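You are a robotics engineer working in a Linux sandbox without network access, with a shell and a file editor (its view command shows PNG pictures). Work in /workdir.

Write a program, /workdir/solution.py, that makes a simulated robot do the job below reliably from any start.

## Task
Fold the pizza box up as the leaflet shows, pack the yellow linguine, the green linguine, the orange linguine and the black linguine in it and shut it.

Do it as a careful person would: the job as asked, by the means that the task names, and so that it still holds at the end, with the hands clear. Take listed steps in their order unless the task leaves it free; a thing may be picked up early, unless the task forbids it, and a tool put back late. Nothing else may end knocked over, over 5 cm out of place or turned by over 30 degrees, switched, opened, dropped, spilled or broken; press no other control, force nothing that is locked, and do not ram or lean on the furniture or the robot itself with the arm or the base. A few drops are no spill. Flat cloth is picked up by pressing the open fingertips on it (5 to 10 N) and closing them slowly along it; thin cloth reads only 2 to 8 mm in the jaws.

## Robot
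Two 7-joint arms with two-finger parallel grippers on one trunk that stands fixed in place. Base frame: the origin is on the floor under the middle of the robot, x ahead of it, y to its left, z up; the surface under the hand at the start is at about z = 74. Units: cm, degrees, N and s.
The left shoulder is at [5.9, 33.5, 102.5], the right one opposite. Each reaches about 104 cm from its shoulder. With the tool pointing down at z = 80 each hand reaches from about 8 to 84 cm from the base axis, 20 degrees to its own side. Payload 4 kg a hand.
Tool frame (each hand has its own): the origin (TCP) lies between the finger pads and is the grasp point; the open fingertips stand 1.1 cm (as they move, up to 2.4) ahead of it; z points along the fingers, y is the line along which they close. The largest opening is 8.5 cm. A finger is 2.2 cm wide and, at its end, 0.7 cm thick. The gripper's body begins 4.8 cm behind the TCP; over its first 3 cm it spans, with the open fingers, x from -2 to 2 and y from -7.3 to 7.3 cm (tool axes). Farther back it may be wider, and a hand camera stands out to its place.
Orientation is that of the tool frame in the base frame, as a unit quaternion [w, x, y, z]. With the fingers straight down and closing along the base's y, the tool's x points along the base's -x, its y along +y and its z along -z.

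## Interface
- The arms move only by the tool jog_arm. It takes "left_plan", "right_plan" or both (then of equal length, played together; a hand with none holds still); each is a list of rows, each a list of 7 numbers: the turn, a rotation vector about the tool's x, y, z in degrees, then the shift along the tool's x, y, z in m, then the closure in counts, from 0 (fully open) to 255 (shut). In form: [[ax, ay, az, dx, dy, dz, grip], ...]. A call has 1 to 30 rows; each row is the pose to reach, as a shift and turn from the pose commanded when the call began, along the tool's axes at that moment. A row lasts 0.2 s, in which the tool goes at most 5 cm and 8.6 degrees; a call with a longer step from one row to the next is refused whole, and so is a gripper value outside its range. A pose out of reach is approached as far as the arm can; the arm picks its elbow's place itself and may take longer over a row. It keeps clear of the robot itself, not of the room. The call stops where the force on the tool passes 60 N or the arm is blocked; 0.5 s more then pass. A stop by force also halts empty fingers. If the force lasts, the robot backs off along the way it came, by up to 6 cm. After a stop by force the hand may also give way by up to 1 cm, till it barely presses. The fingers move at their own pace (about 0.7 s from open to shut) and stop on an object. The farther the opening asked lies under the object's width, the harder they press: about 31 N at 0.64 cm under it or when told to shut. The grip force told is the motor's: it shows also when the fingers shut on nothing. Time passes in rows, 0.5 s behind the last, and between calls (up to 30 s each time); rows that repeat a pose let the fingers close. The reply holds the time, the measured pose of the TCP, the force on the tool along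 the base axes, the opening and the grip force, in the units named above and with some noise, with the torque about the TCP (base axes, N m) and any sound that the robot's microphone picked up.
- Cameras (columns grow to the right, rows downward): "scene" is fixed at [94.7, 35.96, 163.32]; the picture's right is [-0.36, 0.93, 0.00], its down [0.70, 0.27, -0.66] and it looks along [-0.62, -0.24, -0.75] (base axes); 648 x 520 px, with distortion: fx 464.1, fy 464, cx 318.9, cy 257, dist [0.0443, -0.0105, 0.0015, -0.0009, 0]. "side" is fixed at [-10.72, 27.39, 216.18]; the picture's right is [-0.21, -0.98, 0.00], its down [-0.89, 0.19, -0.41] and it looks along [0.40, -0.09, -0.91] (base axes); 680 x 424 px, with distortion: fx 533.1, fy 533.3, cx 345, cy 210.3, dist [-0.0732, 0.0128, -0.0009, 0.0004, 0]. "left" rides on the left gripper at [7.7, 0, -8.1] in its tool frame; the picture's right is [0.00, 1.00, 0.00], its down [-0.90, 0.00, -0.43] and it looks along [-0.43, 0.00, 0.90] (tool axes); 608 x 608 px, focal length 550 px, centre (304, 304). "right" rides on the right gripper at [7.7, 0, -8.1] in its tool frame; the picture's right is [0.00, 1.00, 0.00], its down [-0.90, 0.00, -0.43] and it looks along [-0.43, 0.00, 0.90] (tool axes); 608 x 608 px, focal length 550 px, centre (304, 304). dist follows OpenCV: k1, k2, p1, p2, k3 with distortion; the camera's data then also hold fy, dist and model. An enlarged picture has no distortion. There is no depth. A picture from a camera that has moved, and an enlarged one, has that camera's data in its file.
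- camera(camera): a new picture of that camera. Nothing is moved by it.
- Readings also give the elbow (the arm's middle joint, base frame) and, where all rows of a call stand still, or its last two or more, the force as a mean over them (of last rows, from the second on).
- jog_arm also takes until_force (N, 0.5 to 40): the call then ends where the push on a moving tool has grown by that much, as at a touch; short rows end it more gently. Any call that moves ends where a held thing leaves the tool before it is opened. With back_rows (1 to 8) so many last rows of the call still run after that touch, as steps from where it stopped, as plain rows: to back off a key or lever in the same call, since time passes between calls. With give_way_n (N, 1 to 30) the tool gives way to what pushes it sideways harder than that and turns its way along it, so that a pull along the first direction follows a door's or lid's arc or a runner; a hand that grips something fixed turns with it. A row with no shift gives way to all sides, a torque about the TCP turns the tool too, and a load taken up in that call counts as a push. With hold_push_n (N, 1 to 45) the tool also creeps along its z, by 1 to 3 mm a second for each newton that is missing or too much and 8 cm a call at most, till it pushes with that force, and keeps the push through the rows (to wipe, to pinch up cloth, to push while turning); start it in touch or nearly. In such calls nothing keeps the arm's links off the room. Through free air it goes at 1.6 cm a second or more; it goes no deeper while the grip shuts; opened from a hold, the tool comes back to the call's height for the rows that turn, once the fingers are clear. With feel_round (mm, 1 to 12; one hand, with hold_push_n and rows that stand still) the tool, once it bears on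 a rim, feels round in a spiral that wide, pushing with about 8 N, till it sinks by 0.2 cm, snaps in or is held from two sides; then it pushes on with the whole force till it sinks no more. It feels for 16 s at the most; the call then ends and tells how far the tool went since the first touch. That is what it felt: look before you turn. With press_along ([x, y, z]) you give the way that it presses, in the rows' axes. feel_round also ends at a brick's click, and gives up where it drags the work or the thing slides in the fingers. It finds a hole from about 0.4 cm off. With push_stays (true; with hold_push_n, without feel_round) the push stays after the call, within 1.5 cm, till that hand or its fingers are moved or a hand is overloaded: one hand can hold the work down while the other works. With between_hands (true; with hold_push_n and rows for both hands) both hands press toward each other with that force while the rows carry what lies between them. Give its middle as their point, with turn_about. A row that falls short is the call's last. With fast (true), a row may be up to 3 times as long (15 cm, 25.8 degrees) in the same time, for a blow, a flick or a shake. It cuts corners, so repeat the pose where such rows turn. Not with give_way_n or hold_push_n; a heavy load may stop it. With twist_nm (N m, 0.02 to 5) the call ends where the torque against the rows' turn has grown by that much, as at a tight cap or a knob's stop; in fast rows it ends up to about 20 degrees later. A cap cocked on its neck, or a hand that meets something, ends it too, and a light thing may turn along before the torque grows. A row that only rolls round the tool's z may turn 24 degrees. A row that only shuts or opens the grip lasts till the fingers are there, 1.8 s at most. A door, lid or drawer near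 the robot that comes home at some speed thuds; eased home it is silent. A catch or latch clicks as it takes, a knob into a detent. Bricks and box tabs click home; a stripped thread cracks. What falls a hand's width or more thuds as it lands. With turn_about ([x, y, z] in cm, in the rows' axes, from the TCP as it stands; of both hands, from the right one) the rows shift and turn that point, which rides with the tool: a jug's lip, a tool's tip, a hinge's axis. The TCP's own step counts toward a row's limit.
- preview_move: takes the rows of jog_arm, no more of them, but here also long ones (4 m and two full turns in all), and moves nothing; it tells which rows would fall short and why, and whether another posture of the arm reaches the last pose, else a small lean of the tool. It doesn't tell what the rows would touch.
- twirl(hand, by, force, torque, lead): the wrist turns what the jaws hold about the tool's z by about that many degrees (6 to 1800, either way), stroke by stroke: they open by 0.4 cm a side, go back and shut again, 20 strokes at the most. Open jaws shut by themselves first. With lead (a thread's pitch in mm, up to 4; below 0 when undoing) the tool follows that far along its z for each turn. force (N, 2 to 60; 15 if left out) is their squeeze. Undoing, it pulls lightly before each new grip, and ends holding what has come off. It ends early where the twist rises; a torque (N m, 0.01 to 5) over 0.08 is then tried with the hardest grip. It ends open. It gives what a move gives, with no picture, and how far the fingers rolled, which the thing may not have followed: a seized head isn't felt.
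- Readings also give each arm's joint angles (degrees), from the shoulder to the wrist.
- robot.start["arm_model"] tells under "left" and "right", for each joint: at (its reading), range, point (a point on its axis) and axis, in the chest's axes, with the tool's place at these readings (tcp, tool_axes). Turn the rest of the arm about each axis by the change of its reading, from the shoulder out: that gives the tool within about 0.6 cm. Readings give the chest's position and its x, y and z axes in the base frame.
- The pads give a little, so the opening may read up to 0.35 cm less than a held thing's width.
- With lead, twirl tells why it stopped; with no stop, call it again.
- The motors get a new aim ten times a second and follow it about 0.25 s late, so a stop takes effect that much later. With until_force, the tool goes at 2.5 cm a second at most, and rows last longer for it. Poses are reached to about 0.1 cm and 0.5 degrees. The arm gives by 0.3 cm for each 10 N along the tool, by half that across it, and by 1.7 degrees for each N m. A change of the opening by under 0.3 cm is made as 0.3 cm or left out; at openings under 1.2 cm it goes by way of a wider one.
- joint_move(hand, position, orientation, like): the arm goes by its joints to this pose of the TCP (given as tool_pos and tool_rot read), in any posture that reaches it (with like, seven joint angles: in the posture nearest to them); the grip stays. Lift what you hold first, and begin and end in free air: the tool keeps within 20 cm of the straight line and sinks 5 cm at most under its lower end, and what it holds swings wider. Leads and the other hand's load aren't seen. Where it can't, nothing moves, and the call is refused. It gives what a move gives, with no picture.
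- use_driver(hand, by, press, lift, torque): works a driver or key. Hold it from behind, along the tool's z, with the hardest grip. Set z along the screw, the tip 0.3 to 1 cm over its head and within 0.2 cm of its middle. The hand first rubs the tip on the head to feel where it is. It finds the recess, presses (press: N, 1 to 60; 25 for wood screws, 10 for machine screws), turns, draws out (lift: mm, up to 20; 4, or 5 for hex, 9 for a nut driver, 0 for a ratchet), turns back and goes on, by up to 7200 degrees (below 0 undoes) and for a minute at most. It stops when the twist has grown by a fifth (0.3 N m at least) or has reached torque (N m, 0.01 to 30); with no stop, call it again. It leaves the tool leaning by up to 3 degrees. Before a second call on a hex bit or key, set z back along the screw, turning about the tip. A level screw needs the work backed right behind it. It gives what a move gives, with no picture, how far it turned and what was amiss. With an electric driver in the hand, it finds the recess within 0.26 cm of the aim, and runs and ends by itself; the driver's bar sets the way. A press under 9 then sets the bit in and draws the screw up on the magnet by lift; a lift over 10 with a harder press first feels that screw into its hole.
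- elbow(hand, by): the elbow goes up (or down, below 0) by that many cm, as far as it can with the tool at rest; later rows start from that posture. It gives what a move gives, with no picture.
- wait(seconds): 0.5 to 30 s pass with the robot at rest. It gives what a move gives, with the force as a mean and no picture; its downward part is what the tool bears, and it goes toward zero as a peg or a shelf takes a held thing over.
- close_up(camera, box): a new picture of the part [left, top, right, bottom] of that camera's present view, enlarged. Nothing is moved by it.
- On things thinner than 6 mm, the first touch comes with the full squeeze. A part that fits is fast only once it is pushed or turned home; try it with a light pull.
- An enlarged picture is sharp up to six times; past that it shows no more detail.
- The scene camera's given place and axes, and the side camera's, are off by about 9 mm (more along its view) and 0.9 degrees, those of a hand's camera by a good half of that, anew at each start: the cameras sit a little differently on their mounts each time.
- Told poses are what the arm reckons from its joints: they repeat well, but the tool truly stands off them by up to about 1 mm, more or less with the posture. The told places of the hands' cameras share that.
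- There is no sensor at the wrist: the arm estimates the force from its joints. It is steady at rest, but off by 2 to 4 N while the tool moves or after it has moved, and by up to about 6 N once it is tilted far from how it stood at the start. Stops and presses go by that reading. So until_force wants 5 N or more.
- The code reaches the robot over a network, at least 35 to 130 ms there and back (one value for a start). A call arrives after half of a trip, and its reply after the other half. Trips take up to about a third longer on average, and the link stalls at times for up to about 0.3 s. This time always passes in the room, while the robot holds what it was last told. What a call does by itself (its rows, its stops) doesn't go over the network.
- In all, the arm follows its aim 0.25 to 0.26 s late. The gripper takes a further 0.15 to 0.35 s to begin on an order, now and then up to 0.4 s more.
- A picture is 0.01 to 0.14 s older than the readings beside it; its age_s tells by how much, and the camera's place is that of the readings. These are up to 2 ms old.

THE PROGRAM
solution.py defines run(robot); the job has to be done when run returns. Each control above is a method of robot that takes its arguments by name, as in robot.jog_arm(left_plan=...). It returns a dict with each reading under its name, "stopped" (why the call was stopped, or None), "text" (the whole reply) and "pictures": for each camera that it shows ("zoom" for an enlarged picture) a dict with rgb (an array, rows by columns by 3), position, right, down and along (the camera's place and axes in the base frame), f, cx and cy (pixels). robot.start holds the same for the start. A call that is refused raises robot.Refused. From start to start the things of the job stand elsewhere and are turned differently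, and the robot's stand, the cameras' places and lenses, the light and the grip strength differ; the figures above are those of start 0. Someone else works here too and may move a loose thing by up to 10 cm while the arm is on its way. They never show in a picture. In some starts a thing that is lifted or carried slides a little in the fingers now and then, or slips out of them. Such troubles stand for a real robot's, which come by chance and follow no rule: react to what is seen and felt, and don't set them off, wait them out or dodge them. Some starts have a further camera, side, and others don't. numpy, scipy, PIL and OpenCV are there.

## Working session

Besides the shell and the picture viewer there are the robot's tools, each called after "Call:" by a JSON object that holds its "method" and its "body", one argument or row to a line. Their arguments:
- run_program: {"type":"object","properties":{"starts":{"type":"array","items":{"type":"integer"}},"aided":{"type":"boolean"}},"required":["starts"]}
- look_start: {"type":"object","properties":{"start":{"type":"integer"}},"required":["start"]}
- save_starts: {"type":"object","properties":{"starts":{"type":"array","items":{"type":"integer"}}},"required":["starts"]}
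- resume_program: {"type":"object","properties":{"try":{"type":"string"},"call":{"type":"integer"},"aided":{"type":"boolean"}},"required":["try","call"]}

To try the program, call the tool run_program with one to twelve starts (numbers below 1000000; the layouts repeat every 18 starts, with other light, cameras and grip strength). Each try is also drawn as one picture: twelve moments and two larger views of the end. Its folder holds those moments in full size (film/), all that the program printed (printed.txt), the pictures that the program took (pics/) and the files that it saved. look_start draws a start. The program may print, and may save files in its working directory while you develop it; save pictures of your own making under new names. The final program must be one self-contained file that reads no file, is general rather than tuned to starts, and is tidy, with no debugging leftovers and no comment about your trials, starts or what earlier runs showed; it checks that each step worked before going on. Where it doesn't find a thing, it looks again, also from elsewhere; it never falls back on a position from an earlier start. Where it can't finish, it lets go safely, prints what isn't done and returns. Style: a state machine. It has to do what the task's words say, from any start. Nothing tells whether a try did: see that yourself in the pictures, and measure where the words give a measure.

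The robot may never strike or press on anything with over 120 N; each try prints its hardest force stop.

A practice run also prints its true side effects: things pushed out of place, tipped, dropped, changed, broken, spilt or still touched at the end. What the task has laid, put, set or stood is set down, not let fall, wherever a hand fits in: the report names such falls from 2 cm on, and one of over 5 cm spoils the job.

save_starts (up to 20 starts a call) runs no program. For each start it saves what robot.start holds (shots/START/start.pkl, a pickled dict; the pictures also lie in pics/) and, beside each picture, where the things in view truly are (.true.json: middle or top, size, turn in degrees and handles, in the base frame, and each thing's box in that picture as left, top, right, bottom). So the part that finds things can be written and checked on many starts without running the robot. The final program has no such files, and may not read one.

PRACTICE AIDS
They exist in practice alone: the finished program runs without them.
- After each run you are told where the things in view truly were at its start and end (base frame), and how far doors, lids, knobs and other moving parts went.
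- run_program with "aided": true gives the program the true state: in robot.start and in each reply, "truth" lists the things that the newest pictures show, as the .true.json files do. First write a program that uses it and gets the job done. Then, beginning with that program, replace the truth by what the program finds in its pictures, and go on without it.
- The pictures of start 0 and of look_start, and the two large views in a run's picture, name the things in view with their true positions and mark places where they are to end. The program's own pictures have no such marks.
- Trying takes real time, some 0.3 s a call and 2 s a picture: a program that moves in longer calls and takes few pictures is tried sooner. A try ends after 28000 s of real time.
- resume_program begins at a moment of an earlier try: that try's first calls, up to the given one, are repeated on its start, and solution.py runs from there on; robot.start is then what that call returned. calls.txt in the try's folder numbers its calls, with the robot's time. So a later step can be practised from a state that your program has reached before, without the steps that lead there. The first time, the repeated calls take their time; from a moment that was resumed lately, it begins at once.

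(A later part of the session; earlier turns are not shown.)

```bash
cd /workdir; ls runs; cat runs/041*/log.txt | cut -c1-260 | head -80; cat dev/e2.py | head -80
```

```text
002_start15
003_start15
004_start15
005_start15
006_start15
007_start15
008_start15
009_start15
010_start15
011_start15
012_start15
013_start15
014_start15
015_start15
016_start15
017_start15
018_start15
019_start15
020_start15
021_start15
022_start15
023_start15
024_start15
025_start15
026_start15
027_start15
028_start15
029_start15
030_start15
031_start15
032_start15
033_start15
034_start15
035_start15
036_start15
037_start15
038_start15
039_start15
040_start15
041_start15
042_start15
043_start18
043_start19
043_start20
043_start21
043_start22
043_start23
043_start24
043_start25
043_start26
s t=410 LBE=82 LLW=78 LS=89 LF=82 RBE=86 RLW=80 RS=89 WT=80 box=[-0.0,-0.0,0.2],2,0 |l [-0.01,-18.68,7.56] F[0,5,1] |r [-7.92,-33.22,11.89] F[1,0,1]
STOP stopped in row 14 (left hand): the force on the tool changed by as muc
flat t=428 IW=99 LBE=82 LLW=78 LS=89 LF=82 RBE=86 RLW=141 RS=89 box=[-0.0,-0.0,0.2],2,0
off t=431 IW=99 LBE=82 LLW=78 LS=89 LF=82 RBE=86 RLW=84 RS=89 WT=80 box=[-0.0,0.1,0.2],2,0
flat t=443 IW=99 LBE=82 LLW=142 LS=89 LF=82 RBE=86 RLW=84 RS=89 WT=80 box=[0.1,-0.0,0.2],2,0
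off t=446 LBE=82 LLW=84 LS=89 LF=82 RBE=86 RLW=84 RS=89 box=[0.0,-0.0,0.2],2,0
end t=450 LBE=82 LLW=84 LS=88 LF=82 RBE=86 RLW=84 RS=89 WT=80 box=[0.0,0.0,0.2],2,0 |l [-0.06,-17.55,10.53] F[1,3,2] |r [-7.75,-33.21,11.98] F[0,1,1]
STOP stopped in row 14 (left hand): the force on the tool changed by as muc
held t=460 FW=89 IW=99 LBE=82 LS=88 LF=82 RBE=86 RLW=84 RS=88 WT=80 box=[-0.0,-0.0,0.1],2,0 |l [0.04,0.93,1.07] F[-2,6,20] |r [-7.75,-33.16,12.01] F[0,1,0]
pinch w=0.29 t=466 FW=89 IW=99 LLW=84 LS=88 LF=83 RBE=86 RLW=84 RS=88 WT=80 box=[-0.0,0.0,0.1],2,0 |l [0.05,0.91,1.07] F[-2,6,19] |r [-0.06,-29.44,1.69] F[-2,0,2]
top t=471 BW=64 FW=89 IW=99 LLW=84 LS=88 L=8 LF=78 RLW=84 RS=88 WT=80 box=[-0.0,0.0,0.2],2,0 |l [0.08,0.93,1.11] F[-1,1,20] |r [-0.05,-14.03,20.42] F[-1,1,-7]
down t=477 FW=89 IW=99 LLW=84 LS=88 L=1 LF=81 RBE=86 RLW=84 RS=88 WT=80 box=[0.0,-0.0,0.1],2,0 |l [0.06,0.89,1.08] F[0,1,20] |r [-0.09,-25.82,12.09] F[1,5,-2]
rel t=480 BW=25 FW=89 IW=99 LBE=82 LS=88 LF=81 RBE=86 RS=88 WT=80 box=[0.0,0.0,0.1],2,0 |l [0.07,0.91,1.08] F[0,1,20] |r [-0.11,-23.6,17.64] F[0,0,1]
up t=492 BW=90 FW=89 IW=99 LBE=90 LLW=84 LS=88 L=9 LF=81 RLW=84 RS=88 WT=80 box=[0.0,-0.0,0.1],2,0 |l [0.05,0.9,1.08] F[0,1,20] |r [-0.01,-7.52,17.49] F[0,0,1]
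rest t=500 FW=89 IW=99 LBE=84 LLW=84 LS=88 LF=81 RBE=86 RLW=84 RS=88 WT=80 box=[-0.0,0.0,0.1],2,0 |l [0.04,0.92,1.08] F[0,2,21] |r [-0.05,-24.12,7.8] F[0,1,3]
free t=502 FW=89 IW=99 LBE=84 LLW=84 LS=88 LF=81 RBE=86 RLW=84 RS=88 WT=80 box=[-0.0,0.0,0.1],2,0 |l [0.05,0.79,13.15] F[2,3,1] |r [0.02,-24.3,7.8] F[0,2,2]
grip w=5.15 f=0.0 t=508 BW=40 LBE=84 LLW=84 LF=81 RBE=86 RLW=84 box=[-0.0,0.0,0.1],2,0 |l [5.53,42.63,1.47] F[0,0,3]
over w=5.15 t=512 BW=40 IW=99 LBE=84 LLW=84 LS=88 LF=81 RBE=86 RLW=84 RS=88 WT=80 box=[-0.0,0.0,0.1],2,0 |l [3.51,-3.47,3.89] F[0,0,2]
down t=514 BW=40 IW=99 LBE=84 LLW=84 LS=88 LF=81 RBE=86 RLW=84 RS=88 WT=80 box=[-0.0,0.0,0.1],2,0 |l [3.43,-3.47,0.94] F[0,1,1]
grip w=5.15 f=3.8 t=523 BW=40 FW=89 IW=99 LBE=84 LLW=84 LF=81 RBE=86 RLW=84 WT=80 box=[-0.0,0.0,0.1],2,0 |l [1.69,34.98,1.47] F[1,0,2]
over w=5.15 t=526 BW=40 IW=99 LBE=84 LLW=84 LS=88 LF=81 RBE=86 RLW=84 RS=88 WT=80 box=[-0.0,0.0,0.1],2,0 |l [-3.37,-3.54,3.89] F[1,2,2]
down t=528 BW=40 IW=99 LBE=84 LLW=84 LS=88 LF=81 RBE=86 RLW=84 RS=88 WT=80 box=[-0.0,0.0,0.1],2,0 |l [-3.32,-3.48,0.9] F[1,0,2]
STOP stopped in row 4 (left hand): the held thing left the tool; the comman
grip w=5.31 f=8.9 t=538 BW=40 LBE=84 LLW=84 LF=81 RBE=86 RLW=84 box=[-0.0,0.0,0.1],2,0 |l [13.81,38.42,1.54] F[0,1,1]
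over w=5.25 t=541 BW=40 FW=89 IW=99 LBE=84 LLW=84 LS=88 LF=81 RLW=84 RS=88 WT=80 box=[-0.0,0.0,0.1],2,0 |l [3.38,3.36,4.06] F[1,1,2]
down t=542 BW=40 FW=89 IW=99 LBE=84 LLW=84 LS=88 LF=81 RLW=84 RS=88 WT=80 box=[-0.0,0.0,0.1],2,0 |l [3.31,3.4,1.02] F[1,0,3]
grip w=5.2 f=3.2 t=552 BW=40 FW=89 LBE=84 LLW=84 LF=81 RBE=86 RLW=84 WT=80 box=[-0.0,0.0,0.1],2,0 |l [9.68,30.93,1.56] F[2,0,2]
over w=5.15 t=555 BW=40 FW=89 IW=99 LLW=84 LS=88 LF=81 RBE=86 RLW=84 RS=88 WT=80 box=[-0.0,0.0,0.1],2,0 |l [-3.5,3.4,3.95] F[0,0,1]
STOP stopped in row 3 (left hand): the held thing left the tool; the comman
down t=556 BW=40 FW=89 IW=99 LLW=84 LS=88 LF=81 RBE=86 RLW=84 RS=88 WT=80 box=[-0.0,0.0,0.1],2,0 |l [-3.47,3.43,1.06] F[1,1,4]
packed t=560 FW=89 IW=99 LFE=90 LLW=84 LS=88 LF=81 RBE=86 RLW=84 RS=88 WT=80 box=[-0.0,0.0,0.1],2,0 |l [-3.4,3.38,12.09] F[0,1,2] |r [-0.03,-24.36,7.77] F[-1,2,1]
def run(robot):
    g = Dev(robot); g.refr(); g.st('s')
    RL = ori(270, 90, 45)
    g.tgo('left', [((0, 7.7, 12), RL, 255), ((0, 7.7, 5.6), RL, 255)])
    g.tgo('left', [((0, 7.7, 3.5), RL, 255)], step=0.1, until_force=5); g.st('touch')
    p, R = g.cmd['left']
    g.play({'left': [(p, R, 255)] * 8}, hold_push_n=12, push_stays=True, press_along=[float(v) for v in R.T @ -Z]); g.refr(); g.st('held')
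    for seg in ([(40, 60), (50, 60), (60, 58), (70, 55), (80, 52), (90, 50)], [(100, 48), (110, 45), (120, 42)], [(130, 40)], [(136, 40)], [(142, 38)]):
        g.play({'right': g.path('right', [g.lw(*a) for a in seg], 1.0, 4)}); g.refr(); g.st(f'{seg[-1]}', ('right',))
    p, R = g.pose('left'); g.sync('left')
    g.go('left', p + Z * 0.8, step=0.5); g.sync('left')
    RL = ori(270, 90, 60)
    g.tgo('left', [((0, 11.5, 5.3), RL, 255)]); g.refr(); g.st('left off')
    for th in (150, 158, 163, 166):
        g.play({'right': g.path('right', [g.lw(th, 35)], 0.4, 4)}); g.refr(); g.st(f'{th}', ('right',))
    g.zoom('scene', g.W((0, 5, 6)), 9)
    c0, RB0 = g.c, g.RB
    def obs(tag):
        g.upd(g.r.camera(camera='scene')); g.st(tag)
    for y in (9.2, 8.7, 8.2, 7.8):
        g.tgo('left', [((0, y, 5.0), RL, 255)], step=0.3); obs(f'y{y}')
    g.zoom('scene', g.W((0, 5, 6)), 9)
    for th in (168, 170, 172):
        g.play({'right': g.path('right', [g.lw(th, 35)], 0.3, 4)}); obs(f'{th}')
    g.zoom('scene', g.W((0, 5, 6)), 9)
    g.tgo('left', [((0, 11, 5.3), RL, 255), ((0, 14, 9), RL, 255)], step=1); g.refr(); g.st('left off')
    for th in (175, 178, 181, 183):
        g.play({'right': g.path('right', [g.lw(th, 35)], 0.3, 4)}); obs(f'{th}')
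    g.zoom('scene', g.W((0, 0, 6)), 12)
    g.upd(g.r.wait(seconds=6))
    for th in (180, 176, 172):
        g.play({'right': g.path('right', [g.lw(th, 35)], 0.3, 4)}); obs(f'{th}')
    g.upd(g.r.wait(seconds=5)); obs('end')
    g.zoom('scene', g.W((0, 0, 6)), 12)
```

```bash
cd /workdir; ls runs/032*; cat runs/032*/solution.py 2>/dev/null | tail -40; ls runs/043_start18; cat runs/043_start18/printed.txt; cat runs/043_start18/calls.txt | cut -c1-200 | head -40
```

```text
calls.txt
film
film.png
log.txt
pics
printed.txt
solution.py
z01_scene.png
z02_scene.png
z03_scene.png
z04_scene.png
        s.pgo(h, [pt(t) for t in np.linspace(start, upto, 22)], step=1)
        s.upd(s.r.wait(seconds=wait)); s.pst('bent', h, side)
        s.pgo(h, [pt(t) for t in np.linspace(upto, 70, 8)] + [P(L * 0.34 + 0.8, 7)], step=1.5); s.st('off', ())
    def ear(s, h, sx, sy, az, via=(), upto=142, r=3.0, z=2.0):
        R = ori(az); wall = np.radians(80)
        up = np.array([sx * np.cos(wall), 0, np.sin(wall)]); inw = np.array([-sx * np.sin(wall), 0, np.cos(wall)]); along = np.array([0, sy, 0.0])
        o = np.array([sx * 8.15, sy * 8.33, 0.15]) + up * (z + 0.7)
        def pt(th, extra=0.0):
            a = np.radians(th); d = along * np.cos(a) + inw * np.sin(a); nrm = along * np.sin(a) - inw * np.cos(a)
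            half = 1.1 * abs(R[:, 0] @ nrm) + 1.0 * abs(R[:, 1] @ nrm)
            p = o + d * r + nrm * (0.15 + half + extra); p[2] = z
            return (p, R, 255)
        p0 = pt(0, 1.0)[0]
        s.tgo(h, [(v, R, 255) for v in via] + [((p0[0], p0[1], 8), R, 255), (p0, R, 255)], step=3)
        s.tgo(h, [pt(t) for t in np.linspace(0, upto, 20)], step=1.2)
        s.upd(s.r.wait(seconds=5)); s.st('ear', (h,))
        p1 = pt(75, 0.5)[0]
        s.tgo(h, [pt(t) for t in np.linspace(upto, 75, 7)] + [(p1, R, 255), ((p1[0], p1[1], 8), R, 255)], step=2); s.st('off', ())
def run(robot):
    g = Dev(robot); g.refr(); g.st('s'); h = 'left'
    def O(y, z, lean, w): return ((0, y, z), ori(360, 90, lean), -1, int(255 * (1 - w / 8.5)))
    def step(*w, **kw):
        r = g.pgo(h, list(w), step=0.5, astep=4, **kw); g.refr(); g.pst(str(np.round(w[-1][0][1:], 1)), h, -1)
    def jaw(w, n=6):
        p, Rl = g.cmd['left']
        g.play({'left': [(p, Rl, int(255 * (1 - w / 8.5)))] * n}); g.refr(); g.st(f'jaw{w} w={g.last["left_grip_width"]} f={g.last["left_finger_force"]}')
    jaw(1.3); g.sync(h)
    step(O(8.85, 2.0, 0, 1.3), O(8.85, 2.0, 0, 1.3))
    jaw(1.0)
    R = ori(180, 180, 30)
    g.tgo('right', [((-5, 4, 11), ori(180, 230, 25), 255), ((-5, 7.7, 9), R, 255), ((-5, 7.7, 5.8), R, 255)], step=3); g.st('over')
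    g.zoom('scene', g.W((4, 8, 2)), 4.5)
    for z in (4.4, 4.0, 3.6, 3.2):
        r = g.tgo('right', [((-5, 7.7, z), R, 255)] * 4, step=0.2); g.refr(); g.st(f'z{z}')
    g.zoom('scene', g.W((4, 8, 2)), 4.5)
    jaw(1.3); jaw(0); g.zoom('scene', g.W((4, 8, 2)), 4.5); jaw(1.3); jaw(1.0); jaw(0)
    g.zoom('scene', g.W((4, 8, 2)), 4.5)
    g.tgo('right', [((-6, 8.3, 6), R, 255), ((-6, 4, 11), ori(180, 230, 25), 255)], step=2)
    jaw(4)
    g.go('left', g.cmd[h][0] + Z * 8); g.refr(); g.st('up')
calls.txt
film
film.png
log.txt
pics
printed.txt
solution.py
views.pkl
1 0.1 s camera
2 4.8 s jog_arm
3 4.8 s camera
4 4.9 s camera
5 6.0 s jog_arm
6 6.1 s camera
7 6.2 s camera
8 8.9 s jog_arm
9 11.4 s jog_arm
10 11.4 s camera
11 14.3 s jog_arm
12 14.4 s camera
13 17.3 s jog_arm
14 17.3 s camera
15 20.1 s jog_arm
16 20.1 s camera
17 24.2 s jog_arm
18 27.9 s jog_arm
19 28.0 s camera
20 29.1 s jog_arm
21 29.2 s camera
22 30.0 s jog_arm
23 30.0 s camera
24 33.8 s jog_arm
25 33.8 s camera
```

View /workdir/start0/pics/000_scene.png

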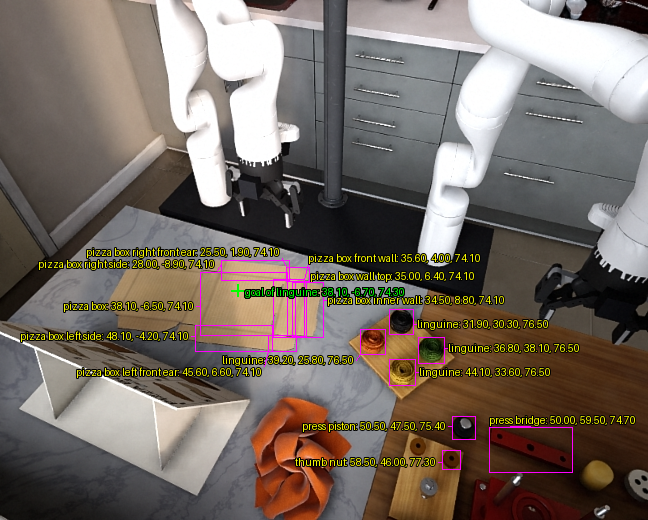

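```bash
cd /workdir; for r in 024 025 026 027 028 029 030 031; do echo "=== $r"; head -3 runs/${r}*/calls.txt | cut -c1-100 >/dev/null; awk '/^def run/{f=1} f' runs/${r}*/solution.py | cut -c1-250; done
```

```text
=== 024
def run(robot):
    g = Dev(robot); g.refr(); h = 'left'
    def O(y, z, lean, w): return ((0, y, z), ori(180, 90, lean), 1, int(255 * (1 - w / 8.5)))
    def step(w, n=1, **kw):
        r = g.pgo(h, [w] * n, step=0.6, **kw); g.refr(); g.pst(str(np.round(w[0][1:], 1)), h, 1)
        if 'click' in r['text']: print(r['text'][-300:])
    g.pgo(h, [O(16, 7, 10, 3), O(15, 7, 10, 3), O(15, 7, 10, 3)], step=2)
    g.pgo(h, [O(15.2, 7, 10, 3), O(15.2, 0.15, 10, 3)], step=2)
    step(O(14.3, 0.15, 10, 3)); step(O(13.0, 0.15, 10, 3)); step(O(12.9, 1.0, 10, 3)); step(O(12.6, 2.0, 10, 3))
    g.zoom('scene', g.W((0, 8, 4)), 13)
=== 025
def run(robot):
    g = Dev(robot); g.refr(); h = 'left'
    def O(y, z, lean, w): return ((0, y, z), ori(180, 90, lean), 1, int(255 * (1 - w / 8.5)))
    def I(y, z, lean):
        w = (8.85 - y) / np.cos(np.radians(lean))
        return O(8.85, z - w * np.sin(np.radians(lean)), lean, w)
    def step(*w, **kw):
        r = g.pgo(h, list(w), step=0.5, astep=4, **kw); g.refr(); g.pst(str(np.round(w[-1][0][1:], 1)), h, 1)
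        if 'click' in r['text']: print(r['text'][-300:])
    g.pgo(h, [O(16, 7, 10, 6.5), O(15, 7, 10, 6.5), O(15, 7, 10, 6.5)], step=2)
    g.pgo(h, [O(15.2, 7, 10, 6.5), O(15.2, 0.15, 10, 6.5)], step=2)
    step(O(14.3, 0.15, 10, 6.5), O(12.9, 0.15, 10, 6.5), O(12.8, 1.0, 10, 6.5), O(12.5, 2.0, 10, 6.5), O(11.9, 3.0, 12, 6.5))
    step(O(11, 3.3, 18, 6.5))
    step(O(10, 3.5, 25, 6.5))
    step(O(8.85, 3.7, 30, 6.5))
    g.zoom('scene', g.W((0, 8, 4)), 13)
    step(*[O(8.85, 3.9, 30, 3.9)] * 4)
    for y, z, l in [(5.4, 5.0, 25), (5.4, 4.3, 25), (5.6, 3.6, 20), (6.0, 2.9, 15), (6.5, 2.4, 10), (7.1, 2.0, 5), (7.7, 1.8, 0), (8.3, 1.8, 0)]:
        step(*[I(y, z, l)] * 3)
    g.zoom('scene', g.W((0, 8, 4)), 13)
    g.upd(robot.wait(seconds=5)); g.refr(); g.pst('w', h, 1)
=== 026
def run(robot):
    g = Dev(robot); g.refr(); h = 'left'
    def O(y, z, lean, w): return ((0, y, z), ori(180, 90, lean), 1, int(255 * (1 - w / 8.5)))
    def I(y, z, lean):
        w = (8.85 - y) / np.cos(np.radians(lean))
        return O(8.85, z - w * np.sin(np.radians(lean)), lean, w)
    def step(*w, **kw):
        r = g.pgo(h, list(w), step=0.5, astep=4, **kw); g.refr(); g.last['text'] = r['text']; g.pst(str(np.round(w[-1][0][1:], 1)), h, 1)
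        if 'click' in r['text']: print(r['text'][-300:])
    g.pgo(h, [O(16, 7, 10, 6.5), O(15, 7, 10, 6.5), O(15, 7, 10, 6.5)], step=2)
    g.pgo(h, [O(15.2, 7, 10, 6.5), O(15.2, 0.15, 10, 6.5)], step=2)
    step(O(14.3, 0.15, 10, 6.5), O(12.9, 0.15, 10, 6.5), O(12.8, 1.0, 10, 6.5), O(12.5, 2.0, 10, 6.5), O(11.9, 3.0, 12, 6.5))
    step(O(11, 3.3, 18, 6.5))
    step(O(10, 3.5, 25, 6.5))
    step(O(8.85, 3.7, 30, 6.5))
    step(*[O(8.85, 3.9, 30, 3.9)] * 4)
    for y, z, l in [(5.4, 5.0, 25), (5.4, 4.3, 25), (5.6, 3.6, 20), (6.0, 2.9, 15), (6.5, 2.4, 10), (7.1, 2.0, 5), (7.7, 1.8, 0), (8.3, 1.8, 0)]:
        step(*[I(y, z, l)] * 3)
    print(g.last['text'])
    step(*[O(8.45, 1.8, 0, 0)] * 8)
    for z in (1.4, 1.0, 0.6):
        step(*[O(8.45, z, 0, 0)] * 6)
    print(g.last['text'])
    step(*[O(8.45, 1.6, 0, 0)] * 2)
    step(*[O(9.3, 1.6, 0, 2)] * 6)
    step(O(9.3, 7, 0, 2))
    g.zoom('scene', g.W((0, 8, 4)), 13)
=== 027
def run(robot):
    g = Dev(robot); g.refr(); h = 'left'
    def O(y, z, lean, w): return ((0, y, z), ori(360, 90, lean), -1, int(255 * (1 - w / 8.5)))
    def I(y, z, lean):
        w = (8.85 - y) / np.cos(np.radians(lean))
        return O(8.85, z - w * np.sin(np.radians(lean)), lean, w)
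    def step(*w, **kw):
        r = g.pgo(h, list(w), step=0.5, astep=4, **kw); g.refr(); g.pst(str(np.round(w[-1][0][1:], 1)), h, -1)
        if 'click' in r['text']: print([l for l in r['text'].split('\n') if 'click' in l])
    g.go(h, g.W((0, 16, 14)), g.RB @ ori(270, 90, 10), 60)
    g.pgo(h, [O(17, 10, 10, 6.5), O(15, 7, 10, 6.5), O(15, 7, 10, 6.5)], step=2)
    g.pgo(h, [O(15.2, 7, 10, 6.5), O(15.2, 0.15, 10, 6.5)], step=2)
    step(O(14.3, 0.15, 10, 6.5), O(12.9, 0.15, 10, 6.5), O(12.8, 1.0, 10, 6.5), O(12.5, 2.0, 10, 6.5), O(11.9, 3.0, 12, 6.5), O(11.4, 3.0, 18, 6.5), O(10, 3.5, 25, 6.5), O(8.85, 3.7, 30, 6.5))
    step(*[O(8.85, 3.9, 30, 3.9)] * 4)
    for y, z, l in [(5.4, 4.3, 25), (5.6, 3.6, 20), (6.0, 2.9, 15), (6.5, 2.4, 10), (7.1, 2.0, 5), (7.7, 1.8, 0), (8.3, 1.8, 0)]:
        step(*[I(y, z, l)] * 3)
    step(*[O(8.45, 2.1, 0, 0)] * 8)
    g.unhold('right', 10)
    R = ori(180, 180, 40)
    g.tgo('right', [((-6, 0, 12), R, 255), ((-5.5, 8.3, 9), R, 255), ((-5.5, 8.3, 5.8), R, 255)], step=3)
    g.zoom('scene', g.W((0, 8, 4)), 13)
    for z in (4.8, 4.4, 4.0, 3.6, 3.2, 2.8):
        r = g.tgo('right', [((-5.5, 8.3, z), R, 255)] * 3, step=0.2); g.refr(); g.st(f'z{z}')
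        if 'click' in r['text']: print([l for l in r['text'].split('\n') if 'click' in l]); break
    g.tgo('right', [((-5.5, 8.3, 6), R, 255), ((-8, 0, 12), R, 255)], step=2)
    step(*[O(9.3, 2.1, 0, 2)] * 6)
    step(O(9.3, 7, 0, 2))
    g.zoom('scene', g.W((0, 8, 4)), 13)
=== 028
def run(robot):
    g = Dev(robot); g.refr(); g.st('s')
    def prev(tag, h, tip, R, G=255):
        p, Rw, _ = g.tipw(tip, R, G)
        r = robot.preview_move(**{h + '_plan': g.rows(h, [(p, Rw)], [G])})
        print(tag, '::', r['text'][:400].replace('\n', ' | '))
        return r
    r = prev('a', 'right', (-5.5, 8.3, 5), ori(180, 180, 40)); print({k: v for k, v in r.items() if k != 'truth'})
    prev('b', 'right', (-7, 8.3, 5), ori(180, 180, 45))
    prev('c', 'right', (-5.5, 8.3, 5), ori(180, 225, 45))
    prev('d', 'right', (-5.5, 8.3, 5), ori(180, 270, 45))
    prev('e', 'right', (-5.5, 8.3, 5), ori(180, 240, 55))
    prev('f', 'right', (-5.5, 8.3, 5), ori(180, 200, 55))
    prev('g', 'right', (-5.5, 8.3, 5), ori(90, 230, 50))
    prev('h', 'right', (0, 7, 2), ori(180, 270, 45))
    prev('i', 'right', (0, 2, 0.3), ori(180, 270, 35))
=== 029
def run(robot):
    g = Dev(robot); g.refr(); h = 'left'
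    def P(y, z, lean=0, G=255): return ((0, y, z), ori(180, 90, lean), -1, G)
    def step(*w, **kw):
        r = g.pgo(h, list(w), step=0.4, astep=4, **kw); g.refr(); g.pst(str(np.round(w[-1][0][1:], 1)), h, 1)
    g.pgo(h, [P(10, 8, 20), P(13, 8, 30), P(13, 4.2, 30)], step=2)
    step(P(11.5, 4.2, 30)); step(P(10, 4.7, 30)); step(P(9, 5.0, 30))
    g.zoom('scene', g.W((0, 8, 4)), 10)
    step(P(8.5, 5.0, 25)); step(P(8.2, 4.8, 20)); step(P(8.0, 4.4, 15)); step(P(8.0, 4.0, 10)); step(P(8.0, 3.6, 5)); step(P(8.0, 3.2, 5))
    g.zoom('scene', g.W((0, 8, 4)), 10)
    step(P(8.2, 7, 5))
=== 030
def run(robot):
    g = Dev(robot); g.refr(); g.st('s')
    R = ori(180, 180, 30)
    g.tgo('right', [((-6, 4, 11), ori(180, 230, 25), 255), ((-6, 8.3, 9), R, 255), ((-6, 8.3, 5.8), R, 255)], step=3); g.st('over')
    g.zoom('scene', g.W((0, 8, 6)), 15)
    for z in (4.8, 4.4, 4.0, 3.6, 3.2, 2.8):
        r = g.tgo('right', [((-6, 8.3, z), R, 255)] * 4, step=0.2); g.refr(); g.st(f'z{z}')
        if 'click' in r['text']: break
    g.tgo('right', [((-6, 8.3, 6), R, 255), ((-6, 4, 11), ori(180, 230, 25), 255)], step=2)
    p, Rl = g.cmd['left']
    g.play({'left': [(p, Rl, 120)] * 5}); g.refr(); g.st('open')
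    g.go('left', p + Z * 8); g.refr(); g.st('up')
    g.zoom('scene', g.W((0, 8, 4)), 13)
=== 031
def run(robot):
    g = Dev(robot); g.refr(); g.st('s'); h = 'left'
    def O(y, z, lean, w): return ((0, y, z), ori(360, 90, lean), -1, int(255 * (1 - w / 8.5)))
    def step(*w, **kw):
        r = g.pgo(h, list(w), step=0.5, astep=4, **kw); g.refr(); g.pst(str(np.round(w[-1][0][1:], 1)), h, -1)
    p, Rl = g.cmd['left']; G = int(255 * (1 - 1.3 / 8.5))
    g.play({'left': [(p, Rl, G)] * 5}); g.refr(); g.pst('loose', h, -1); g.sync(h)
    step(O(8.85, 1.5, 0, 1.3), O(8.85, 1.5, 0, 1.3))
    R = ori(180, 180, 30)
    g.tgo('right', [((-6, 4, 11), ori(180, 230, 25), 255), ((-6, 8.2, 9), R, 255), ((-6, 8.2, 5.8), R, 255)], step=3); g.st('over')
    for z in (4.8, 4.4, 4.0, 3.6, 3.2, 2.8):
        r = g.tgo('right', [((-6, 8.2, z), R, 255)] * 4, step=0.2); g.refr(); g.st(f'z{z}')
        if 'click' in r['text']: break
    else:
        p, Rl = g.cmd['left']
        g.play({'left': [(p, Rl, 255)] * 8}); g.refr(); g.pst('shut', h, -1)
    g.tgo('right', [((-6, 8.3, 6), R, 255), ((-6, 4, 11), ori(180, 230, 25), 255)], step=2)
    p, Rl = g.cmd['left']
    g.play({'left': [(p, Rl, 120)] * 5}); g.refr(); g.st('open')
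    g.go('left', p + Z * 8); g.refr(); g.st('up')
    g.zoom('scene', g.W((0, 8, 4)), 13)
```

```bash
cd /workdir; for r in 034 041; do echo "=== $r"; awk '/^def run/{f=1} f' runs/${r}*/solution.py | cut -c1-250; done; cat runs/034*/log.txt | cut -c1-200; cat runs/032*/log.txt | cut -c1-220
```

```text
=== 034
def run(robot):
    g = Dev(robot); g.refr(); g.st('s')
    g.tgo('right', [((-6, -10, 14), ori(150), 255), ((-10, -25, 14), ori(90), 60)])
    g.tgo('left', [((0, 4, 16), ori(300, 90, 20), 0)])
    g.hold('left', (0, -18.5), ori(270, 90, 45), n=42, via=(0, -10, 14)); g.refr(); g.st('held')
    g.crack('right', (-7.7, -23.5), (-1, 0), 3.4, 90, ov=2.0, top=2.6); g.refr(); g.st('c1')
    g.crack('right', (7.7, -23.5), (1, 0), 3.4, 90, ov=2.0, top=2.6, via=[(-12, -32, 8), (12, -32, 8)]); g.refr(); g.st('c2')
    g.tgo('right', [((8, -33, 9), ori(90), 60), ((0, -34, 9), ori(180), 60)])
    g.unhold('left', 3)
    g.hold('left', (0, -18.5), ori(270, 90, 45), g=125, n=42); g.refr()
    g.crack('right', (0, -29.2), (0, -1), 3.4, 180, ov=2.0, top=2.6); g.refr(); g.st('c3')
    g.zoom('scene', g.W((0, -20, 4)), 18)
    g.bend('right', (0, -29.2), (0, -1), 3.4, 180); g.refr(); g.st('b3')
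    g.zoom('scene', g.W((0, -20, 4)), 18)
    g.tgo('right', [((0, -34, 9), ori(180), 125), ((8, -33, 9), ori(90), 125)])
    g.bend('right', (7.7, -23.5), (1, 0), 3.4, 90); g.refr(); g.st('b2')
    g.tgo('right', [((8, -33, 9), ori(90), 125), ((-8, -33, 9), ori(90), 125)])
    g.bend('right', (-7.7, -23.5), (-1, 0), 3.4, 90); g.refr(); g.st('b1')
    g.tgo('right', [((-8, -33, 12), ori(90), 125)])
    g.unhold('left', 10); g.refr(); g.st('end')
    g.zoom('scene', g.W((0, -20, 4)), 18)
=== 041
def run(robot):
    g = Dev(robot); g.refr(); g.st('s')
    g.hold('left', (0, -17.5), ori(270, 90, 45), g=255, n=25); g.refr()
    g.flat((-7.7, -24), (-1, 0), 90, [], 143)
    g.flat((7.7, -24), (1, 0), 90, [(-8, -33, 8), (8, -33, 8)], 143)
    g.tgo('right', [((8, -33, 9), ori(90), 255), ((-8, -33, 12), ori(90), 255)])
    g.unhold('left', 10); g.refr(); g.st('end')
    g.backwall(83)
    nests = [(49.5, 26.0), (46.0, 18.2), (57.9, 22.2), (54.3, 14.4)]
    for nn, (sx, sy) in zip(nests, ((1, -1), (-1, -1), (1, 1), (-1, 1))):
        R = g.RB @ ori(225 if sx * sy < 0 else 315); R = g.RB @ ori(315 if sx * sy > 0 else 225)
        top = np.array([*nn, 88.0]); at = np.array([*nn, 75.6 + 2.05])
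        g.play({'left': g.path('left', [(top, R, 30), (at + Z * 3, R, 30)])})
        g.go('left', at, R, 30, step=1.5)
        g.play({'left': [(at, R, 103)] * 4}); g.st(f'grip w={g.last["left_grip_width"]} f={g.last["left_finger_force"]}', ('left',))
        dst = g.W((sx * 3.4, sy * 3.4, 0.3 + 0.6 + 2.05 + 0.1))
        g.play({'left': g.path('left', [(top, R, 103), (dst + Z * 9, R, 103), (dst + Z * 3, R, 103)])}); g.st(f'over w={g.last["left_grip_width"]}', ('left',))
        g.go('left', dst, step=1); g.st('down', ('left',))
        g.play({'left': [(dst, R, 68)] * 3})
        g.go('left', dst + Z * 11); g.refr()
    g.zoom('scene', g.W((0, -5, 4)), 20); g.st('packed')
s t=288 FW=89 IW=98 LBE=82 LS=89 RBE=86 RFE=90 RS=89 WT=81 box=[0.0,0.0,0.2],2,0 |l [-0.05,8.35,9.49] F[1,1,1] |r [-5.93,3.99,11.53] F[0,0,0]
STOP stopped in row 13 (left hand): the force on the tool changed by as muc
held t=302 IW=98 LBE=82 LS=89 RBE=86 RS=89 box=[-0.0,0.0,0.2],2,0 |l [0.11,-18.45,1.07] F[-7,18,42] |r [-10.08,-24.74,14.09] F[-1,1,0]
STOP stopped in row 13 (right hand): the force on the tool changed by as mu
touch pad[-12.02,-23.54,0.04] w=6.56 t=307 IW=98 LBE=82 LS=89 RBE=86 RS=89 box=[-0.0,0.0,0.2],2,0 |r [-8.75,-23.53,0.37] F[-1,2,2]
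cracked pad[-8.8,-23.73,2.71] w=6.75 t=312 IW=98 LBE=82 LS=89 RBE=86 RLW=51 RS=89 box=[0.7,-0.2,0.2],3,0 |r [-5.43,-23.73,2.98] F[-12,-3,6]
off t=314 IW=98 LBE=82 LS=89 RBE=86 RLW=21 RS=89 box=[0.7,-0.2,0.2],3,0
c1 t=314 IW=98 LBE=82 LS=89 RLW=21 RS=89 WT=81 box=[-0.0,0.0,0.2],3,0 |l [-0.03,-18.52,1.06] F[-1,12,41] |r [-9.81,-23.16,7.29] F[0,1,1]
STOP stopped in row 13 (right hand): the force on the tool changed by as mu
touch pad[12.08,-23.57,0.02] w=6.56 t=322 IW=98 LBE=82 LS=89 RLW=21 RS=89 box=[-0.0,0.0,0.2],3,0 |r [8.81,-23.56,0.32] F[-2,1,4]
cracked pad[8.65,-23.85,3.07] w=6.72 t=326 IW=98 LBE=82 LLW=59 LS=89 RLW=21 RS=89 box=[-0.2,-0.2,0.2],2,0 |r [5.31,-23.83,3.38] F[10,-4,6]
off t=328 IW=98 LBE=82 LLW=26 LS=89 RLW=21 RS=89 box=[-0.2,-0.2,0.2],2,0
c2 t=328 LBE=82 LLW=26 LS=89 RBE=86 RLW=21 RS=89 box=[0.0,-0.0,0.2],2,0 |l [-0.09,-18.53,1.05] F[-2,10,42] |r [9.61,-23.17,7.37] F[0,0,1]
STOP stopped in row 13 (left hand): the force on the tool changed by as muc
STOP stopped in row 12 (right hand): the force on the tool changed by as mu
touch pad[0.08,-33.58,0.05] w=6.59 t=347 IW=98 LBE=82 LLW=26 LS=89 RBE=86 RLW=21 RS=89 box=[-0.0,0.1,0.2],2,0 |r [0.08,-30.3,0.39] F[1,0,1]
cracked pad[-0.1,-30.18,3.34] w=6.75 t=352 IW=98 LBE=82 LLW=26 LS=89 LF=73 RBE=86 RLW=21 RS=89 box=[0.1,0.1,0.2],2,0 |r [-0.06,-26.81,3.61] F[-5,-8,16]
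off t=353 IW=98 LBE=82 LLW=26 LS=89 LF=34 RBE=86 RLW=21 RS=89 box=[0.1,0.1,0.2],2,0
c3 t=353 IW=98 LBE=82 LLW=26 LS=89 LF=34 RBE=86 RLW=21 RS=89 box=[0.0,0.1,0.2],2,0 |l [0.24,-18.93,1.06] F[-7,16,41] |r [-0.15,-30.36,7.39] F[-1,1,0]
bent pad[-0.04,-27.32,1.77] w=4.4 t=366 IW=98 LBE=82 LLW=26 LS=89 LF=140 RBE=86 RLW=21 RS=89 box=[0.0,-0.0,0.2],2,0 |r [-0.03,-25.14,1.99] F[0,-5,3]
off t=369 IW=98 LBE=82 LLW=26 LS=89 LF=82 RBE=86 RLW=21 RS=89 box=[0.0,-0.0,0.2],2,0
b3 t=369 IW=98 LBE=82 LLW=26 LS=89 LF=82 RBE=86 RLW=21 RS=89 box=[0.0,-0.0,0.2],2,0 |l [0.26,-18.95,1.07] F[-6,13,40] |r [-0.0,-28.96,7.25] F[0,2,2]
bent pad[5.97,-23.51,1.98] w=4.45 t=385 IW=98 LBE=82 LLW=134 LS=89 LF=82 RBE=86 RLW=21 RS=89 box=[0.0,-0.0,0.2],2,0 |r [3.76,-23.5,2.19] F[5,1,2]
off t=388 LBE=82 LLW=78 LS=89 LF=82 RBE=86 RLW=21 RS=89 box=[0.0,-0.0,0.2],2,0
b2 t=388 LBE=82 LLW=78 LS=89 LF=82 RBE=86 RLW=21 RS=89 box=[-0.0,0.1,0.2],2,0 |l [0.27,-18.93,1.07] F[-6,14,41] |r [7.43,-23.45,7.23] F[0,0,0]
bent pad[-5.74,-23.52,1.86] w=4.4 t=402 IW=99 LBE=82 LLW=78 LS=89 LF=82 RBE=86 RLW=138 RS=89 box=[-0.0,-0.0,0.2],2,0 |r [-3.55,-23.52,2.09] F[-2,1,5]
off t=406 IW=99 LBE=82 LLW=78 LS=89 LF=82 RBE=86 RLW=80 RS=89 box=[-0.0,-0.0,0.2],2,0
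b1 t=406 IW=99 LBE=82 LLW=78 LS=89 LF=82 RBE=86 RLW=80 RS=89 box=[-0.0,0.0,0.2],2,0 |l [0.24,-18.93,1.09] F[-5,12,41] |r [-7.66,-23.38,7.18] F[1,-1,0]
STOP stopped in row 3 (left hand): the held thing left the tool; the comman
end t=410 LBE=82 LLW=78 LS=89 LF=82 RBE=86 RLW=80 RS=89 WT=80 box=[-0.0,-0.0,0.2],2,0 |l [0.01,-18.71,7.59] F[0,5,1] |r [-7.91,-33.22,11.9] F[1,0,1]
s t=253 FW=91 IW=124 LBE=82 LS=87 RBE=86 RS=87 WT=55 box=[0.0,-0.0,0.2],2,0 |l [0.2,8.34,2.65] F[1,4,11] |r [-0.2,-3.92,10.18] F[0,1,0]
jaw1.3 w=1.36 f=1.6 t=255 FW=90 IW=121 LBE=82 LS=87 RBE=86 RS=87 WT=43 box=[0.0,0.0,0.2],2,0 |l [0.2,8.13,2.72] F[1,0,2] |r [-0.19,-4.08,10.11] F[-1,1,0]
[8.8 2. ] pad[0.09,8.79,1.69] w=1.41 t=256 FW=91 IW=123 LBE=82 LS=87 RBE=86 RS=87 WT=46 box=[-0.0,0.0,0.1],2,0 |l [0.09,8.08,1.69] F[2,0,9]
jaw1.0 w=0.91 f=22.0 t=259 FW=91 IW=122 LBE=82 LS=88 RBE=86 RS=87 WT=58 box=[-0.0,-0.0,0.2],2,0 |l [0.02,8.32,1.41] F[2,1,7] |r [-0.12,-4.23,10.12] F[-1,1,0]
over t=262 FW=91 IW=120 LBE=82 LS=88 RBE=86 RS=88 WT=59 box=[-0.2,-0.3,0.2],2,0 |l [-0.12,8.04,1.37] F[0,-1,5] |r [-4.96,7.76,6.37] F[1,1,-1]
z4.4 t=265 FW=91 IW=120 LBE=82 LFE=90 LS=88 RBE=86 RS=88 WT=60 box=[-0.0,-0.0,0.2],2,0 |l [0.03,8.33,1.36] F[1,-1,5] |r [-4.79,7.99,5.38] F[-2,-1,10]
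z4.0 t=267 FW=91 IW=120 LBE=82 LFE=90 LS=88 RBE=86 RS=88 WT=60 box=[-0.0,-0.0,0.2],2,0 |l [0.04,8.34,1.36] F[1,-2,5] |r [-4.79,7.97,5.37] F[-1,2,18]
z3.6 t=268 BW=-1 FW=91 IW=119 LBE=82 LFE=90 LS=88 RBE=86 RS=88 WT=60 box=[-0.0,-0.0,0.2],2,0 |l [0.04,8.35,1.36] F[2,-2,4] |r [-4.78,7.98,5.36] F[-2,1,28]
z3.2 t=270 BW=-1 FW=90 IW=119 LBE=82 LFE=90 LS=88 RBE=86 RS=88 WT=61 box=[-0.0,0.1,0.2],2,1 |l [0.04,8.34,1.35] F[2,-1,4] |r [-4.8,7.97,5.33] F[-4,0,35]
  TXT heard: click, click
jaw1.3 w=1.31 f=0.0 t=273 BW=-1 FW=90 IW=98 LBE=82 LFE=90 LS=89 RBE=86 RS=89 WT=82 box=[-0.0,0.0,0.3],2,1 |l [-0.03,8.39,1.23] F[0,-1,2] |r [-4.73,7.78,4.97] F[-3,-2,28]
jaw0 w=0.91 f=43.9 t=275 BW=-1 FW=90 IW=98 LBE=82 LFE=90 LS=89 RBE=86 RS=89 WT=82 box=[0.0,-0.0,0.2],2,1 |l [-0.11,8.33,1.24] F[0,-1,2] |r [-4.78,7.74,4.97] F[-2,-2,28]
jaw1.3 w=1.31 f=0.1 t=278 BW=-1 FW=90 IW=98 LBE=82 LFE=90 LS=89 RBE=86 RS=89 WT=82 box=[0.0,-0.0,0.2],2,0 |l [-0.08,8.42,1.26] F[0,0,1] |r [-4.76,7.75,4.97] F[-2,-2,28]
jaw1.0 w=0.99 f=0.1 t=279 BW=-1 FW=90 IW=98 LBE=82 LFE=90 LS=89 RBE=86 RS=89 WT=83 box=[0.0,-0.0,0.2],2,0 |l [-0.08,8.38,1.21] F[0,-1,2] |r [-4.76,7.76,4.97] F[-2,-2,28]
jaw0 w=0.91 f=44.1 t=282 BW=-1 FW=90 IW=98 LBE=82 LFE=90 LS=89 RBE=86 RS=89 WT=83 box=[0.0,-0.0,0.2],2,0 |l [-0.08,8.35,1.21] F[2,-1,2] |r [-4.75,7.77,4.96] F[-2,-1,27]
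jaw4 w=4.0 f=0.1 t=287 FW=89 IW=98 LBE=82 LFE=90 LS=89 RBE=86 RS=89 WT=81 box=[0.0,0.0,0.2],2,0 |l [-0.07,8.28,1.4] F[0,-1,2] |r [-5.92,3.98,11.55] F[-1,1,0]
up t=288 FW=89 IW=98 LBE=82 LFE=90 LS=89 RBE=86 RS=89 WT=81 box=[0.0,0.0,0.2],2,0 |l [-0.06,8.34,9.46] F[1,1,0] |r [-5.92,3.97,11.55] F[0,0,0]
```

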